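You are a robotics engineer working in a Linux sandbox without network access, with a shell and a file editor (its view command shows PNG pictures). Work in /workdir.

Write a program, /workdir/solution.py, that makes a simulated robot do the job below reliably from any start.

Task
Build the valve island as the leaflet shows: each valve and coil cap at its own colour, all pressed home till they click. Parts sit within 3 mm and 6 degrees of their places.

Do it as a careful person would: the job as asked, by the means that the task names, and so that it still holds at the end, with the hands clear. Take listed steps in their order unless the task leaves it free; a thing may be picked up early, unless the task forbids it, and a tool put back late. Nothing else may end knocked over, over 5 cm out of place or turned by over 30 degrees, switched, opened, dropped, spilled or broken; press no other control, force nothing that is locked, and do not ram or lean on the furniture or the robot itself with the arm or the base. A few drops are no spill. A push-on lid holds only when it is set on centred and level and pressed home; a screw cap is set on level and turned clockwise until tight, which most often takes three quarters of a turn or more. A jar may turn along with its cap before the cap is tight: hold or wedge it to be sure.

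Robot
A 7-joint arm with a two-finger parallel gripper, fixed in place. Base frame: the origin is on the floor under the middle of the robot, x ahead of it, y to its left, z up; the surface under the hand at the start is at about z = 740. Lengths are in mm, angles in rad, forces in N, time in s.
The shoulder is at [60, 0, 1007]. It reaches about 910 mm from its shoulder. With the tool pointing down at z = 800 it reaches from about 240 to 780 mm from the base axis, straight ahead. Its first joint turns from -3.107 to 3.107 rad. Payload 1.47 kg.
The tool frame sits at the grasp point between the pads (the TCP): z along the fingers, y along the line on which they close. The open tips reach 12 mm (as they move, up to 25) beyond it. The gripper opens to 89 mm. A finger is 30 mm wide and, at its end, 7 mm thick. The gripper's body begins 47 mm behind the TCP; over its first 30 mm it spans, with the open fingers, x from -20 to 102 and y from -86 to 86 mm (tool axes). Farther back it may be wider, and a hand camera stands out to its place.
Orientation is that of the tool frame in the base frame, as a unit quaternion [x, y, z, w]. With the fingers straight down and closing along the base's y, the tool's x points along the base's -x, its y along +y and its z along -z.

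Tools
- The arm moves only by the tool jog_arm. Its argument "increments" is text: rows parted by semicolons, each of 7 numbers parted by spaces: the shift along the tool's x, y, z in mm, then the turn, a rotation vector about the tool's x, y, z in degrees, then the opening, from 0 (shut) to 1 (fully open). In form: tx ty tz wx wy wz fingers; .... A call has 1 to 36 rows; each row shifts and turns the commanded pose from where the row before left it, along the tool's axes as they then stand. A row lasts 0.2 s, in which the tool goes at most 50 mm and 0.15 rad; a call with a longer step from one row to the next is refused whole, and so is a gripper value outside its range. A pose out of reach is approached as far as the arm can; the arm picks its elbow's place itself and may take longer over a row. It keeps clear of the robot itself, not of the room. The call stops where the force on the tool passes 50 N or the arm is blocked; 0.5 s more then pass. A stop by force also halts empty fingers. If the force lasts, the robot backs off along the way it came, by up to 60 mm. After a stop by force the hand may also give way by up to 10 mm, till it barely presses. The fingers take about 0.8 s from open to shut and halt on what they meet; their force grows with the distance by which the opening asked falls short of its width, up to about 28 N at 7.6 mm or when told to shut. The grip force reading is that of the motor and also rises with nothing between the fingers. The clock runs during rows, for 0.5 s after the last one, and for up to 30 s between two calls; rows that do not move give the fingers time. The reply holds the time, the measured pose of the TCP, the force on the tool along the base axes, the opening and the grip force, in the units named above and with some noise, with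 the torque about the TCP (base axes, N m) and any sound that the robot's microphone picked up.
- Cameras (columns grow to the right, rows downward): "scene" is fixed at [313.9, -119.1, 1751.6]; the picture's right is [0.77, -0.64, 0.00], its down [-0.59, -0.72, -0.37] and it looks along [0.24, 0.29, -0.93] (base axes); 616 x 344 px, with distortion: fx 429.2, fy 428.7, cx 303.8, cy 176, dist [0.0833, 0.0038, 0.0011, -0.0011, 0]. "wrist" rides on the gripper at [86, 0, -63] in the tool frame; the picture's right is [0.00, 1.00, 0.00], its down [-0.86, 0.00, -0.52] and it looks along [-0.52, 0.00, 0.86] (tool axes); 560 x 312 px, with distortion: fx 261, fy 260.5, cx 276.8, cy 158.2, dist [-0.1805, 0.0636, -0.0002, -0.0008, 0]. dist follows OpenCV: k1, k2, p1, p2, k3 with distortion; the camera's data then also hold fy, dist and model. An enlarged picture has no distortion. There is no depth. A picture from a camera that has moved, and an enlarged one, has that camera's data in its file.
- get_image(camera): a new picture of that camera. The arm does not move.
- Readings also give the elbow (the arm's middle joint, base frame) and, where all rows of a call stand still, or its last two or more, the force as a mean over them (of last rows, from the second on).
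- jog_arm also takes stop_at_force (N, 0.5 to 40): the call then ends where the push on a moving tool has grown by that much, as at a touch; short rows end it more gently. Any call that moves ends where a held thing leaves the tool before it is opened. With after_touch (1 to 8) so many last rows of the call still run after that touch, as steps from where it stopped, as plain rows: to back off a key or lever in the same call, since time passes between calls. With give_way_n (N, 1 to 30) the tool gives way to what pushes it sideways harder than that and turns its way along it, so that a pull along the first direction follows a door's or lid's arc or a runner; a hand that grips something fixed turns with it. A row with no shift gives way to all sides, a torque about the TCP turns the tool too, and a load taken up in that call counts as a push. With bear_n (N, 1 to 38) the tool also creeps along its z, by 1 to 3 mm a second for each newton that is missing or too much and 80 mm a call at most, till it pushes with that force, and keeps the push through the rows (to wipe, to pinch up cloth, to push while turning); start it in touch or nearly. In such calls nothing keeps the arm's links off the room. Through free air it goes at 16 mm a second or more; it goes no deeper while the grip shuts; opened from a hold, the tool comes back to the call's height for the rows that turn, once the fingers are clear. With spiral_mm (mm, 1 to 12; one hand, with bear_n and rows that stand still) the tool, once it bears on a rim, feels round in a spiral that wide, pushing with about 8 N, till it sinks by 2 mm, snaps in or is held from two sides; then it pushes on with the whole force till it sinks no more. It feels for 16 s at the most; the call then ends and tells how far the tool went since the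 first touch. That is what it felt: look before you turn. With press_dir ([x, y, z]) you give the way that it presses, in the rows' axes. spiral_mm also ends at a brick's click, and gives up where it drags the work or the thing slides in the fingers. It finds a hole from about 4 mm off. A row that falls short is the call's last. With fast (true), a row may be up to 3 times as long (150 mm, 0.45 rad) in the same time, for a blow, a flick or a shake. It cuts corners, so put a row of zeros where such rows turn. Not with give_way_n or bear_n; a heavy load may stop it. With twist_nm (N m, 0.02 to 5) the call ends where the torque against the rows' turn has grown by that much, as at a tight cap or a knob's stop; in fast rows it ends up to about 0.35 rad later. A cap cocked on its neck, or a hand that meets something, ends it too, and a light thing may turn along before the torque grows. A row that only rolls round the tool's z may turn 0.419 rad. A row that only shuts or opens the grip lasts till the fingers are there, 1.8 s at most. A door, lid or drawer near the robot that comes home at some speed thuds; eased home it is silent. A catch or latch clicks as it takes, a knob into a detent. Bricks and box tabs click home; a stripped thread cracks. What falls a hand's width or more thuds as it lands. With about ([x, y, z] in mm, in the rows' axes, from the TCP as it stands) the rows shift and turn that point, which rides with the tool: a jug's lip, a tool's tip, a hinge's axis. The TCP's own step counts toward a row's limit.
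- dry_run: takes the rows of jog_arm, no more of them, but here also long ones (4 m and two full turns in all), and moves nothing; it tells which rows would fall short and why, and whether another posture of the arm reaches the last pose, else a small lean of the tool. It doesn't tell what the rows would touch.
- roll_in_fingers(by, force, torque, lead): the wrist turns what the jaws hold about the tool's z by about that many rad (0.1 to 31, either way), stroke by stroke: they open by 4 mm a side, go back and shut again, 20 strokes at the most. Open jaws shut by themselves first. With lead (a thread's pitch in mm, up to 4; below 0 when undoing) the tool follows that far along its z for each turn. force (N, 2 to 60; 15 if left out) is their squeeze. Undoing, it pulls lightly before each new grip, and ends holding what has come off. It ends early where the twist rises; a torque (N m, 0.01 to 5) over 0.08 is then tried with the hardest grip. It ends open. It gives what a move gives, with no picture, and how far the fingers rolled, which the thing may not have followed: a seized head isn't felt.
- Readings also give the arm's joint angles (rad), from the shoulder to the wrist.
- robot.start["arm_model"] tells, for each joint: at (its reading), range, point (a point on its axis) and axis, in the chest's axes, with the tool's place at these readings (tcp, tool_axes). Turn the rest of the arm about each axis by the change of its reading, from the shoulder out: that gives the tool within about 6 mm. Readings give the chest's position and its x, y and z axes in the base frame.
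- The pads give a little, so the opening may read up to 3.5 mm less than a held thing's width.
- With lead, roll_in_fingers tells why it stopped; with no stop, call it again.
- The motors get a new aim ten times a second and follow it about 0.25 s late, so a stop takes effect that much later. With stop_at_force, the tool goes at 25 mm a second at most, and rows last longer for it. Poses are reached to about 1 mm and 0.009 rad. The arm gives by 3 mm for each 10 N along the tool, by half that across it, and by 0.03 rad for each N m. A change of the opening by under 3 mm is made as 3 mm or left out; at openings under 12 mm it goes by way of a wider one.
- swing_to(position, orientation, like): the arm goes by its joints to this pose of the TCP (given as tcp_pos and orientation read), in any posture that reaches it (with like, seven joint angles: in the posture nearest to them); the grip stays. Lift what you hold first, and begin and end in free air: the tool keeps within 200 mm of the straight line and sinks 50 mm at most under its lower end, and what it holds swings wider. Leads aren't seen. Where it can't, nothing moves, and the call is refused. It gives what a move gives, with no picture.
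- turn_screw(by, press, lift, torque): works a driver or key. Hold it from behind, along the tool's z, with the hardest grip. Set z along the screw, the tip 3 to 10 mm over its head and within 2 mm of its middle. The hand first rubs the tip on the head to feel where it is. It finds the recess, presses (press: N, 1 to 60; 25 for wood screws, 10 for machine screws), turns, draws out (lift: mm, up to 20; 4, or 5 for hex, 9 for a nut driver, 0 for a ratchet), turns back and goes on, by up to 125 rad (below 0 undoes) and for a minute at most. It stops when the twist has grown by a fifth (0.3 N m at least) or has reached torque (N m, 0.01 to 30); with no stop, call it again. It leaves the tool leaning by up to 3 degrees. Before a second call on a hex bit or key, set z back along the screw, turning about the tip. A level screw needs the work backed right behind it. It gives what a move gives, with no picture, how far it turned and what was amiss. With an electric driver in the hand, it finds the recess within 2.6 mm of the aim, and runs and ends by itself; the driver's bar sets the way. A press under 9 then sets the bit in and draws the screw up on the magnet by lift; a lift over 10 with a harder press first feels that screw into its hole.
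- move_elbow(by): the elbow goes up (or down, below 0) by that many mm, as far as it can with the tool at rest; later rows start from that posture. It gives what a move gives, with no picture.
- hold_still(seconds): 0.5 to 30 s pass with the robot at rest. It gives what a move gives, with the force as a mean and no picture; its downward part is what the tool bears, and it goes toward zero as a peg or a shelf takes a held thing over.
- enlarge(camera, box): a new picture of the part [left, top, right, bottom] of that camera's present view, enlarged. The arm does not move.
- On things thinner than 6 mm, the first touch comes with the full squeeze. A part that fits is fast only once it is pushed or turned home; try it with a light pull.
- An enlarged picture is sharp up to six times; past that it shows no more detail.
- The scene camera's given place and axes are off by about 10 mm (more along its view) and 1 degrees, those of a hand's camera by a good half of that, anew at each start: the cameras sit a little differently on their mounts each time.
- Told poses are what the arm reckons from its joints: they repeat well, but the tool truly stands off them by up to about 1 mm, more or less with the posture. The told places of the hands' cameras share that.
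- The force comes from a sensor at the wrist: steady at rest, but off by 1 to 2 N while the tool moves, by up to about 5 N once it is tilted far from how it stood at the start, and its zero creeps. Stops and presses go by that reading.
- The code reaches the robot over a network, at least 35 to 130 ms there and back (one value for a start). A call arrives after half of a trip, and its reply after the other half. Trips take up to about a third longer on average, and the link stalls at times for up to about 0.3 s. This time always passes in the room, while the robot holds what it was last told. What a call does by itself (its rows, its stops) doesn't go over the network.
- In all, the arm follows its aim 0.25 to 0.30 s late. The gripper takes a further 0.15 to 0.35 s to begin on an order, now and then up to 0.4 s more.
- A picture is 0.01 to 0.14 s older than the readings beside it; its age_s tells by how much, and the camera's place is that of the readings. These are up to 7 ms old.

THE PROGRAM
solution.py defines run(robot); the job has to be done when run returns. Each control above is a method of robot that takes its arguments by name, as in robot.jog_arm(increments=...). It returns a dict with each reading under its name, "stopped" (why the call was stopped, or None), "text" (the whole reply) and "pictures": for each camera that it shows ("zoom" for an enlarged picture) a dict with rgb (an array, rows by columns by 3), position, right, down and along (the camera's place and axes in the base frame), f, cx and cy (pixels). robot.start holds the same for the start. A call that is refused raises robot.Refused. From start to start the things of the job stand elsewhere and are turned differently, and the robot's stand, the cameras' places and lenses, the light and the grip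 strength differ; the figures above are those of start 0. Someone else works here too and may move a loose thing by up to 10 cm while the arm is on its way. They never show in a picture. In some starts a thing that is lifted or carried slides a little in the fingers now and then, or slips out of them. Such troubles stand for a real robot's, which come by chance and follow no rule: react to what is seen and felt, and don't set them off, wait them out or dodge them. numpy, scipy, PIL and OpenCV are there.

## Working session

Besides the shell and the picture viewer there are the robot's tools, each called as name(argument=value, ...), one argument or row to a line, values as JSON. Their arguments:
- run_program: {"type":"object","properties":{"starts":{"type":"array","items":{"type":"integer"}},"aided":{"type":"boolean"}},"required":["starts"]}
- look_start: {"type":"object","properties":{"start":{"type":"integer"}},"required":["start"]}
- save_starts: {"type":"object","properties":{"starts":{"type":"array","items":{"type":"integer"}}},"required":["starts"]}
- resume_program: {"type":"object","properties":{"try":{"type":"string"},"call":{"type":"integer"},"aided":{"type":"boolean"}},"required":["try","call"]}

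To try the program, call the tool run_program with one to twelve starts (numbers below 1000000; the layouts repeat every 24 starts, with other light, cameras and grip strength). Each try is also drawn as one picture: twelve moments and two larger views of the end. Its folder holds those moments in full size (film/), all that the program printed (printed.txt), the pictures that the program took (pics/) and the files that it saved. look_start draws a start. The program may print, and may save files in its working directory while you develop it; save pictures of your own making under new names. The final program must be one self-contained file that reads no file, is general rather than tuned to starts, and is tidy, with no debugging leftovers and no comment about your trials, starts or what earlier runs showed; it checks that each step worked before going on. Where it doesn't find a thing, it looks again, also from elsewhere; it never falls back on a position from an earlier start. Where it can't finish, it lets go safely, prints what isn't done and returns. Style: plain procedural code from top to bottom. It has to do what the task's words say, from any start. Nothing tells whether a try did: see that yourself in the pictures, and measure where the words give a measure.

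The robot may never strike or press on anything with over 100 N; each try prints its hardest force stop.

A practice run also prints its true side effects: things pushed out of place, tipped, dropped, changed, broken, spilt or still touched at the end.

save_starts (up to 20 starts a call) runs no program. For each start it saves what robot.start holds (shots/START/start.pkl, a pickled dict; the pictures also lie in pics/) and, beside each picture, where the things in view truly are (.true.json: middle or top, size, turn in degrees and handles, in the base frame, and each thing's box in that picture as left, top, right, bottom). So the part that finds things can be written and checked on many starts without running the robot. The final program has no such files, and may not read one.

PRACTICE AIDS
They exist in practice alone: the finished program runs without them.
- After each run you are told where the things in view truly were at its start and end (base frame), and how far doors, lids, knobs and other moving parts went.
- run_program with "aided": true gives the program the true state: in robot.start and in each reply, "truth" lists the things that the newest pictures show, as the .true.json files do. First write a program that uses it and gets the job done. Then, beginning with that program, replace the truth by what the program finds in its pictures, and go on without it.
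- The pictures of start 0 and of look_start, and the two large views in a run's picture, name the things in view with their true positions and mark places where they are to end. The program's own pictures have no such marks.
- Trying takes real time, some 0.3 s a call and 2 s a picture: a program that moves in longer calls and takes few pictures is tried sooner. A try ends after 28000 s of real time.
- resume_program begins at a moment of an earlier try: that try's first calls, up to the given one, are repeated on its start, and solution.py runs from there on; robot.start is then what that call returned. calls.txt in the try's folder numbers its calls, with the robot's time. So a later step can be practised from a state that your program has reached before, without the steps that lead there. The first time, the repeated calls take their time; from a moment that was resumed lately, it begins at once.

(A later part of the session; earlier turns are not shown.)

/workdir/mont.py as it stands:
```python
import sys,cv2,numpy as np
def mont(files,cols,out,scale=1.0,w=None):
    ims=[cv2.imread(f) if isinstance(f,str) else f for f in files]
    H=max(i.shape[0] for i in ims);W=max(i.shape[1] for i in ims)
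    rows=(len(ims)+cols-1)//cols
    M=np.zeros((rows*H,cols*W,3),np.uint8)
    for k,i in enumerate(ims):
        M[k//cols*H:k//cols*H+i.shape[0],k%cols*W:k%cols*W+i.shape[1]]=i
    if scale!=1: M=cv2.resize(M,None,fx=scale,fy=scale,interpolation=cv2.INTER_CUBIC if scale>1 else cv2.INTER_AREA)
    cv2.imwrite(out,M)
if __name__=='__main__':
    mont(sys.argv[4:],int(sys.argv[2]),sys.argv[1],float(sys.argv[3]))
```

View /workdir/runs/004_start0/film.png

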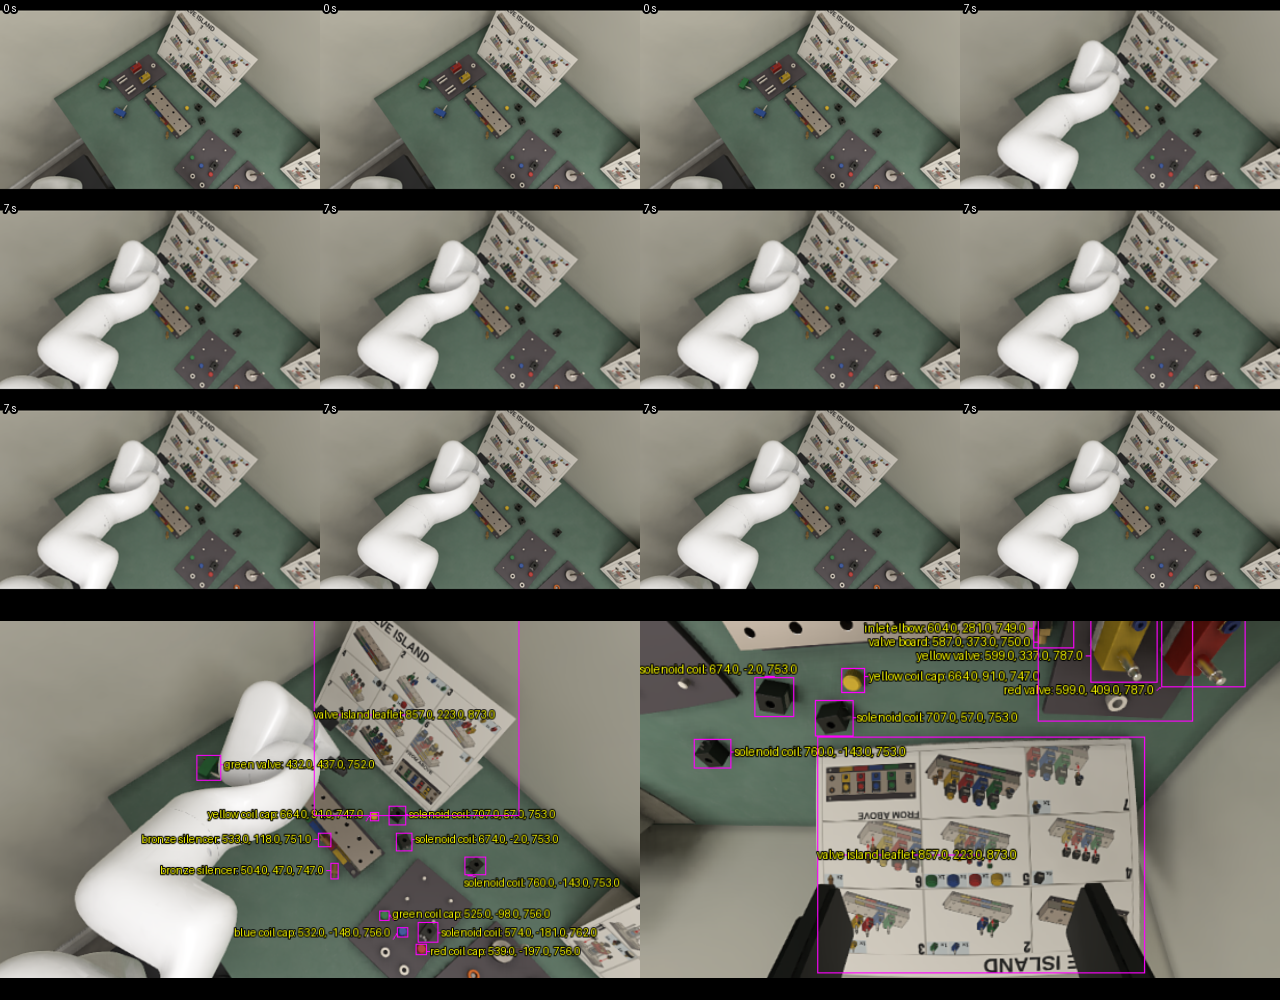

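```bash
cd /workdir; cat > solution.py <<'E'
import numpy as np
from scipy.spatial.transform import Rotation as Rot
def run(robot):
    def pose(p,R):
        return robot.swing_to(position=list(map(float,p)),orientation=list(map(float,Rot.from_matrix(R).as_quat())))
    D=np.array([[-1,0,0],[0,1,0],[0,0,-1.]])
    R=Rot.from_euler('y',-10,degrees=True).as_matrix()@D
    r=pose([600,220,1040],R)
    R=Rot.from_euler('y',-35,degrees=True).as_matrix()@D
    r=pose([640,220,960],R); print(r['tcp_pos'])
    r=robot.get_image(camera='wrist')
    p=r['pictures']['wrist']
    import cv2
    Rc=np.array([p['right'],p['down'],p['along']])
    K=np.array([[p['f'],0,p['cx']],[0,p['fy'],p['cy']],[0,0,1]])
    for i in range(3):
        for j in range(3):
            x=110+j*115; y=25+i*85
            r=robot.enlarge(camera='wrist',box=[x-20,y-5,x+135,y+90])
    r=pose([600,220,1040],D)
    r=pose([570,170,860],D)
    r=robot.get_image(camera='wrist')
    for t in r['truth']: print(t)
E
```

```text
(no output)
```

run_program(
  starts=[0],
  aided=true,
)

```text
start 0: the program ran to its end; ended at 13 s after 15 calls; force stops 0; side effects: none; picture: runs/005_start0/film.png
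truly, at the start (base frame, mm): solenoid coil middle [674.0, -2.0, 753.0], turned 163.0 degrees; solenoid coil middle [574.0, -181.0, 762.0], turned 101.0 degrees; solenoid coil middle [707.0, 57.0, 753.0], turned 10.0 degrees; solenoid coil middle [760.0, -143.0, 753.0], turned 95.0 degrees; green valve middle [432.0, 437.0, 752.0], turned -67.0 degrees; green coil cap middle [525.0, -98.0, 756.0], turned -82.0 degrees; blue valve middle [410.0, 277.0, 752.0], turned 23.0 degrees; blue coil cap middle [532.0, -148.0, 756.0], turned -82.0 degrees; red valve middle [599.0, 409.0, 787.0], turned -90.0 degrees; red coil cap middle [539.0, -197.0, 756.0], turned -82.0 degrees; yellow valve middle [599.0, 337.0, 787.0], turned -90.0 degrees; yellow coil cap middle [664.0, 91.0, 747.0], turned 32.0 degrees; bronze silencer middle [504.0, 47.0, 747.0], turned 136.0 degrees; bronze silencer middle [533.0, 118.0, 751.0], turned 1.0 degrees; inlet elbow middle [604.0, 281.0, 749.0], turned -46.0 degrees; clear barrel middle [512.0, -393.0, 784.0], turned -90.0 degrees
truly, at the end (base frame, mm): solenoid coil middle [674.0, -2.0, 753.0], turned 163.0 degrees; solenoid coil middle [574.0, -181.0, 762.0], turned 101.0 degrees; solenoid coil middle [707.0, 57.0, 753.0], turned 10.0 degrees; solenoid coil middle [760.0, -143.0, 753.0], turned 95.0 degrees; green valve middle [432.0, 437.0, 752.0], turned -67.0 degrees; green coil cap middle [525.0, -98.0, 756.0], turned -82.0 degrees; blue valve middle [410.0, 277.0, 752.0], turned 23.0 degrees; blue coil cap middle [532.0, -148.0, 756.0], turned -82.0 degrees; red valve middle [599.0, 409.0, 787.0], turned -90.0 degrees; red coil cap middle [539.0, -197.0, 756.0], turned -82.0 degrees; yellow valve middle [599.0, 337.0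, 787.0], turned -90.0 degrees; yellow coil cap middle [664.0, 91.0, 747.0], turned 32.0 degrees; bronze silencer middle [504.0, 47.0, 747.0], turned 136.0 degrees; bronze silencer middle [533.0, 118.0, 751.0], turned 1.0 degrees; inlet elbow middle [604.0, 281.0, 749.0], turned -46.0 degrees; valve board middle [587.0, 373.0, 750.0], turned -90.0 degrees
[639.9, 220.1, 960.4]
{'name': 'solenoid coil', 'centre': [674.0, -2.0, 753.0], 'size': [24.0, 28.0, 26.0], 'yaw': 163.0, 'tilt': 0, 'foot_top_z': [740.0, 766.0]}
{'name': 'solenoid coil', 'centre': [574.0, -181.0, 762.0], 'size': [24.0, 28.0, 26.0], 'yaw': 101.0, 'tilt': 0, 'foot_top_z': [749.0, 775.0]}
{'name': 'solenoid coil', 'centre': [707.0, 57.0, 753.0], 'size': [24.0, 28.0, 26.0], 'yaw': 10.0, 'tilt': 0, 'foot_top_z': [740.0, 766.0]}
{'name': 'solenoid coil', 'centre': [760.0, -143.0, 753.0], 'size': [24.0, 28.0, 26.0], 'yaw': 95.0, 'tilt': 0, 'foot_top_z': [740.0, 766.0]}
{'name': 'green valve', 'centre': [432.0, 437.0, 752.0], 'size': [24.0, 54.0, 72.0], 'yaw': -67.0, 'tilt': 90, 'foot_top_z': [740.0, 764.0]}
{'name': 'green coil cap', 'centre': [525.0, -98.0, 756.0], 'size': [19.0, 19.0, 14.0], 'yaw': -82.0, 'tilt': 0, 'foot_top_z': [749.0, 763.0]}
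{'name': 'blue valve', 'centre': [410.0, 277.0, 752.0], 'size': [24.0, 54.0, 72.0], 'yaw': 23.0, 'tilt': 90, 'foot_top_z': [740.0, 764.0]}
{'name': 'blue coil cap', 'centre': [532.0, -148.0, 756.0], 'size': [19.0, 19.0, 14.0], 'yaw': -82.0, 'tilt': 0, 'foot_top_z': [749.0, 763.0]}
{'name': 'red valve', 'centre': [599.0, 409.0, 787.0], 'size': [24.0, 54.0, 72.0], 'yaw': -90.0, 'tilt': 0, 'foot_top_z': [751.0, 823.0]}
{'name': 'red coil cap', 'centre': [539.0, -197.0, 756.0], 'size': [19.0, 19.0, 14.0], 'yaw': -82.0, 'tilt': 0, 'foot_top_z': [749.0, 763.0]}
{'name': 'yellow valve', 'centre': [599.0, 337.0, 787.0], 'size': [24.0, 54.0, 72.0], 'yaw': -90.0, 'tilt': 0, 'foot_top_z': [751.0, 823.0]}
{'name': 'yellow coil cap', 'centre': [664.0, 91.0, 747.0], 'size': [19.0, 19.0, 14.0], 'yaw': 32.0, 'tilt': 0, 'foot_top_z': [740.0, 754.0]}
{'name': 'bronze silencer', 'centre': [504.0, 47.0, 747.0], 'size': [17.0, 15.0, 36.0], 'yaw': 136.0, 'tilt': 94, 'foot_top_z': [739.0, 756.0]}
{'name': 'bronze silencer', 'centre': [533.0, 118.0, 751.0], 'size': [17.0, 15.0, 36.0], 'yaw': 1.0, 'tilt': 94, 'foot_top_z': [743.0, 760.0]}
{'name': 'inlet elbow', 'centre': [604.0, 281.0, 749.0], 'size': [19.0, 27.0, 37.0], 'yaw': -46.0, 'tilt': 94, 'foot_top_z': [737.0, 761.0]}
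{'name': 'valve board', 'centre': [587.0, 373.0, 750.0], 'size': [152.0, 244.0, 21.0], 'yaw': -90.0, 'tilt': 0, 'foot_top_z': [740.0, 761.0]}
```

```bash
cd /workdir; ls runs/005_start0/pics/*.png; python3 - <<'E'
import cv2,glob
from mont import mont
fs=sorted(glob.glob('runs/005_start0/pics/*zoom.png'))
ims=[cv2.rotate(cv2.imread(f),cv2.ROTATE_180) for f in fs][::-1]
mont(ims,3,'v/a.png',1.0)
E
```

```text
runs/005_start0/pics/000_scene.png
runs/005_start0/pics/000_wrist.png
runs/005_start0/pics/004_wrist.png
runs/005_start0/pics/005_zoom.png
runs/005_start0/pics/006_zoom.png
runs/005_start0/pics/007_zoom.png
runs/005_start0/pics/008_zoom.png
runs/005_start0/pics/009_zoom.png
runs/005_start0/pics/010_zoom.png
runs/005_start0/pics/011_zoom.png
runs/005_start0/pics/012_zoom.png
runs/005_start0/pics/013_zoom.png
runs/005_start0/pics/017_wrist.png
```

View /workdir/v/a.png

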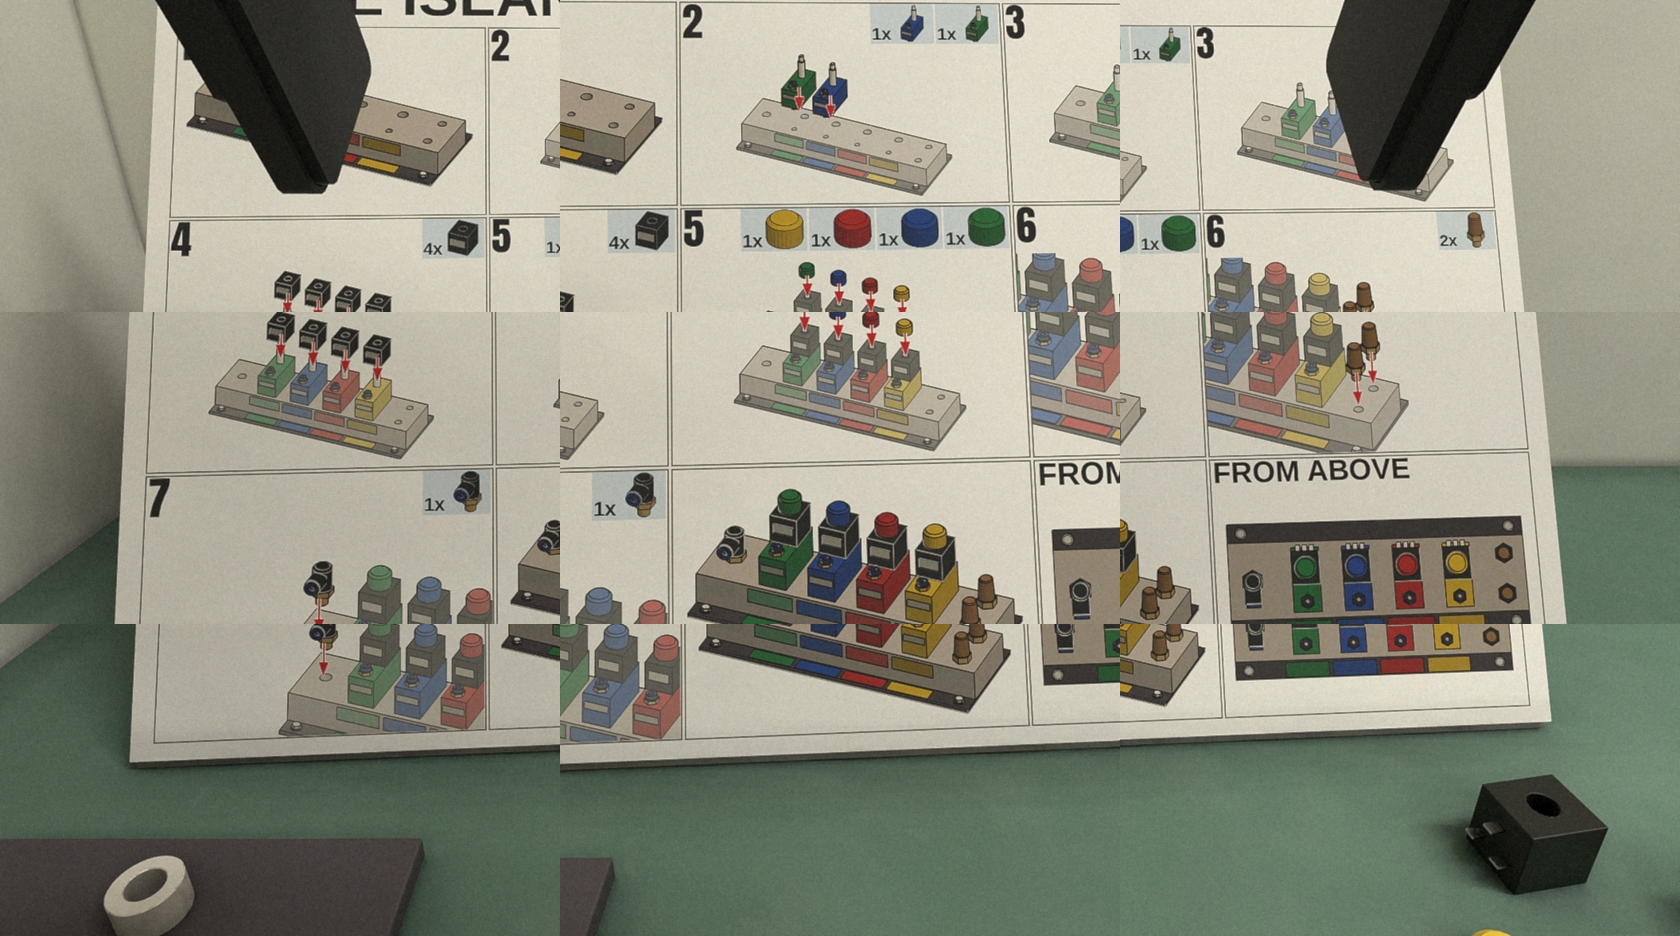

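```bash
cd /workdir; cat > lib0.py <<'E'
import numpy as np, cv2, pickle
from scipy.spatial.transform import Rotation as Rot
CAMP=np.array([86,0,-63.]); 
CR=np.array([0,1,0.]); CD=np.array([-0.8545,0,-0.5194]); CA=np.array([-0.5194,0,0.8545])
def pose(robot,p,R):
    return robot.swing_to(position=list(map(float,p)),orientation=list(map(float,Rot.from_matrix(R).as_quat())))
def toolR(az,pitch=0):
    # camera looks along azimuth az; pitch>0 looks more level
    D=np.array([[-1,0,0],[0,1,0],[0,0,-1.]])
    return Rot.from_euler('z',az,degrees=True).as_matrix()@Rot.from_euler('y',-pitch,degrees=True).as_matrix()@D
def view_pose(target,az,pitch,dist,up=0):
    R=toolR(az,pitch)
    d=R@(CA-up*CD); d/=np.linalg.norm(d)
    cam=np.array(target)-d*dist
    return cam-R@CAMP,R
def proj(p,X):
    Rc=np.array([p['right'],p['down'],p['along']])
    q=(np.atleast_2d(X)-p['position'])@Rc.T
    x,y=q[:,0]/q[:,2],q[:,1]/q[:,2]
    if 'dist' in p:
        k1,k2,p1,p2,k3=p['dist']; r2=x*x+y*y; g=1+k1*r2+k2*r2*r2
        x,y=x*g+2*p1*x*y+p2*(r2+2*x*x),y*g+p1*(r2+2*y*y)+2*p2*x*y
    return np.c_[p['cx']+p['f']*x,p['cy']+p.get('fy',p['f'])*y]
def zoom_at(robot,p,X,half,cam='wrist'):
    u=proj(p,X)[0]; d=np.linalg.norm(np.array(X)-p['position'])
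    h=half/d*p['f']; w=h*560/312
    H,W=p['rgb'].shape[:2]
    box=[max(0,u[0]-w),max(0,u[1]-h),min(W,u[0]+w),min(H,u[1]+h)]
    return robot.enlarge(camera=cam,box=[int(round(b)) for b in box])
E
cat lib0.py > solution.py; cat >> solution.py <<'E'
def run(robot):
    out=[]
    def look(name,T,az,pitch,dist,half,up=0.15):
        p,R=view_pose(T,az,pitch,dist,up)
        try:
            r=pose(robot,p,R)
        except robot.Refused as e:
            print(name,'refused',e); return
        r=robot.get_image(camera='wrist'); w=r['pictures']['wrist']
        z=zoom_at(robot,w,T,half)['pictures']['zoom']
        out.append(dict(name=name,z=z,w=w,tcp=r['tcp_pos'],q=r['orientation'],truth=r.get('truth')))
        print(name,r['tcp_pos'],z['f'],r['stopped'])
    pose(robot,[500,100,1000],toolR(0))
    for az in (0,90,180,-90):
        look('blue',[410,277,752],az,0,200,42)
    look('blue',[410,277,752],23,-25,200,42)
    for az,pt in ((0,20),(60,20),(120,10),(180,0),(0,-25)):
        look('red',[599,409,787],az,pt,230,46)
    for az in (0,60,120,180):
        look('elbow',[604,281,749],az,-10,240,28)
    for az in (0,90,180):
        look('sil',[504,47,747],az,0,190,24)
    for az in (0,90,-90):
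        look('coil',[674,-2,753],az,0,190,24)
    look('cap',[664,91,747],0,0,190,22)
    for y in (80,160,240):
        look('man',[590,y,765],0,0,220,60)
        look('man',[590,y,765],0,-25,220,60)
    pickle.dump(out,open('/workdir/look0.pkl','wb'))
E
```

```text
(no output)
```

run_program(
  starts=[0],
  aided=true,
)

```text
start 0: the program crashed; ended at 9 s after 4 calls; force stops 0; side effects: none; picture: runs/006_start0/film.png
truly, at the start (base frame, mm): solenoid coil middle [674.0, -2.0, 753.0], turned 163.0 degrees; solenoid coil middle [574.0, -181.0, 762.0], turned 101.0 degrees; solenoid coil middle [707.0, 57.0, 753.0], turned 10.0 degrees; solenoid coil middle [760.0, -143.0, 753.0], turned 95.0 degrees; green valve middle [432.0, 437.0, 752.0], turned -67.0 degrees; green coil cap middle [525.0, -98.0, 756.0], turned -82.0 degrees; blue valve middle [410.0, 277.0, 752.0], turned 23.0 degrees; blue coil cap middle [532.0, -148.0, 756.0], turned -82.0 degrees; red valve middle [599.0, 409.0, 787.0], turned -90.0 degrees; red coil cap middle [539.0, -197.0, 756.0], turned -82.0 degrees; yellow valve middle [599.0, 337.0, 787.0], turned -90.0 degrees; yellow coil cap middle [664.0, 91.0, 747.0], turned 32.0 degrees; bronze silencer middle [504.0, 47.0, 747.0], turned 136.0 degrees; bronze silencer middle [533.0, 118.0, 751.0], turned 1.0 degrees; inlet elbow middle [604.0, 281.0, 749.0], turned -46.0 degrees; clear barrel middle [512.0, -393.0, 784.0], turned -90.0 degrees
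truly, at the end (base frame, mm): solenoid coil middle [674.0, -2.0, 753.0], turned 163.0 degrees; solenoid coil middle [574.0, -181.0, 762.0], turned 101.0 degrees; solenoid coil middle [707.0, 57.0, 753.0], turned 10.0 degrees; solenoid coil middle [760.0, -143.0, 753.0], turned 95.0 degrees; green valve middle [432.0, 437.0, 752.0], turned -67.0 degrees; green coil cap middle [525.0, -98.0, 756.0], turned -82.0 degrees; blue valve middle [410.0, 277.0, 752.0], turned 23.0 degrees; blue coil cap middle [532.0, -148.0, 756.0], turned -82.0 degrees; red valve middle [599.0, 409.0, 787.0], turned -90.0 degrees; red coil cap middle [539.0, -197.0, 756.0], turned -82.0 degrees; yellow valve middle [599.0, 337.0, 787.0], turned -90.0 degrees; yellow coil cap middle [664.0, 91.0, 747.0], turned 32.0 degrees; bronze silencer middle [504.0, 47.0, 747.0], turned 136.0 degrees; bronze silencer middle [533.0, 118.0, 751.0], turned 1.0 degrees; inlet elbow middle [604.0, 281.0, 749.0], turned -46.0 degrees; valve board middle [587.0, 373.0, 750.0], turned -90.0 degrees
Traceback (most recent call last):
  File "solution.py", line 44, in run
    look('blue',[410,277,752],az,0,200,42)
    ~~~~^^^^^^^^^^^^^^^^^^^^^^^^^^^^^^^^^^
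  File "solution.py", line 40, in look
    out.append(dict(name=name,z=z,w=w,tcp=r['tcp_pos'],q=r['orientation'],truth=r.get('truth')))
                                          ~^^^^^^^^^^^
KeyError: 'tcp_pos'
```

```bash
cd /workdir; sed -i "s/r=robot.get_image(camera='wrist'); w=r\['pictures'\]\['wrist'\]/g=robot.get_image(camera='wrist'); w=g['pictures']['wrist']; print(g.keys()) if not out else None/; s#open('/workdir/look0.pkl'#open('look0.pkl'#" solution.py
```

```text
(no output)
```

run_program(
  starts=[0],
)

```text
start 0: the program ran to its end; ended at 85 s after 76 calls; force stops 0; side effects: none; picture: runs/007_start0/film.png
truly, at the start (base frame, mm): solenoid coil middle [674.0, -2.0, 753.0], turned 163.0 degrees; solenoid coil middle [574.0, -181.0, 762.0], turned 101.0 degrees; solenoid coil middle [707.0, 57.0, 753.0], turned 10.0 degrees; solenoid coil middle [760.0, -143.0, 753.0], turned 95.0 degrees; green valve middle [432.0, 437.0, 752.0], turned -67.0 degrees; green coil cap middle [525.0, -98.0, 756.0], turned -82.0 degrees; blue valve middle [410.0, 277.0, 752.0], turned 23.0 degrees; blue coil cap middle [532.0, -148.0, 756.0], turned -82.0 degrees; red valve middle [599.0, 409.0, 787.0], turned -90.0 degrees; red coil cap middle [539.0, -197.0, 756.0], turned -82.0 degrees; yellow valve middle [599.0, 337.0, 787.0], turned -90.0 degrees; yellow coil cap middle [664.0, 91.0, 747.0], turned 32.0 degrees; bronze silencer middle [504.0, 47.0, 747.0], turned 136.0 degrees; bronze silencer middle [533.0, 118.0, 751.0], turned 1.0 degrees; inlet elbow middle [604.0, 281.0, 749.0], turned -46.0 degrees; clear barrel middle [512.0, -393.0, 784.0], turned -90.0 degrees
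truly, at the end (base frame, mm): solenoid coil middle [731.0, -74.0, 753.0], turned 161.0 degrees; solenoid coil middle [574.0, -181.0, 762.0], turned 101.0 degrees; solenoid coil middle [707.0, 57.0, 753.0], turned 10.0 degrees; solenoid coil middle [760.0, -143.0, 753.0], turned 95.0 degrees; green valve middle [432.0, 437.0, 752.0], turned -67.0 degrees; green coil cap middle [525.0, -98.0, 756.0], turned -82.0 degrees; blue valve middle [410.0, 277.0, 752.0], turned 23.0 degrees; blue coil cap middle [532.0, -148.0, 756.0], turned -82.0 degrees; red valve middle [599.0, 409.0, 787.0], turned -90.0 degrees; red coil cap middle [539.0, -197.0, 756.0], turned -82.0 degrees; yellow valve middle [599.0, 337.0, 787.0], turned -90.0 degrees; yellow coil cap middle [664.0, 91.0, 747.0], turned 32.0 degrees; bronze silencer middle [504.0, 47.0, 747.0], turned 136.0 degrees; bronze silencer middle [533.0, 118.0, 751.0], turned 1.0 degrees; inlet elbow middle [604.0, 281.0, 749.0], turned -46.0 degrees; valve board middle [587.0, 373.0, 750.0], turned -90.0 degrees
dict_keys(['stopped', 'text', 'taken', 'pictures'])
blue [418.9, 277.4, 873.8] 711.8 None
blue [410.0, 286.2, 873.9] 713.8 None
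blue [401.6, 276.5, 873.5] 714.5 None
blue [409.5, 268.2, 873.5] 709.9 None
blue [465.0, 300.1, 858.8] 711.2 None
red [545.5, 408.7, 925.8] 746.9 None
red [572.2, 362.9, 925.5] 746.9 None
red [613.8, 383.8, 933.6] 751.9 None
red [601.7, 409.5, 935.7] 749.2 None
red refused it found no way there; nothing moved
elbow [624.5, 281.3, 906.4] 1322.0 None
elbow [614.7, 298.9, 906.1] 1300.3 None
elbow [594.1, 299.1, 905.6] 1313.8 None
elbow [583.4, 281.3, 906.0] 1300.3 None
sil [516.3, 46.7, 859.3] 1200.0 None
sil [503.7, 59.5, 859.1] 1201.7 None
sil [491.3, 47.0, 859.4] 1200.0 None
coil [686.8, -1.7, 864.8] 1200.0 None
coil [674.4, 10.1, 865.4] 1220.2 None
coil [674.2, -14.3, 865.5] 1200.0 None
cap [676.7, 90.8, 859.5] 1338.4 None
man [591.0, 80.2, 904.9] 533.5 None
man [649.8, 79.7, 891.3] 534.2 None
man [590.9, 159.7, 905.3] 533.8 None
man refused it found no way there; nothing moved
man [590.8, 240.4, 904.9] 533.5 None
man refused it found no way there; nothing moved
```

```bash
cd /workdir; ls . runs/007_start0; python3 - <<'E'
import cv2,glob
from mont import mont
fs=sorted(glob.glob('runs/007_start0/pics/*zoom.png'))
mont(fs[:9],3,'v/a.png',1.0)
mont(fs[9:21],3,'v/b.png',1.0)
mont(fs[20:],2,'v/c.png',1.3)
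E
```

```text
.:
lib0.py
mont.py
pics
runs
shots
solution.py
start0
tr.py
v

runs/007_start0:
calls.txt
film
film.png
look0.pkl
pics
printed.txt
solution.py
```

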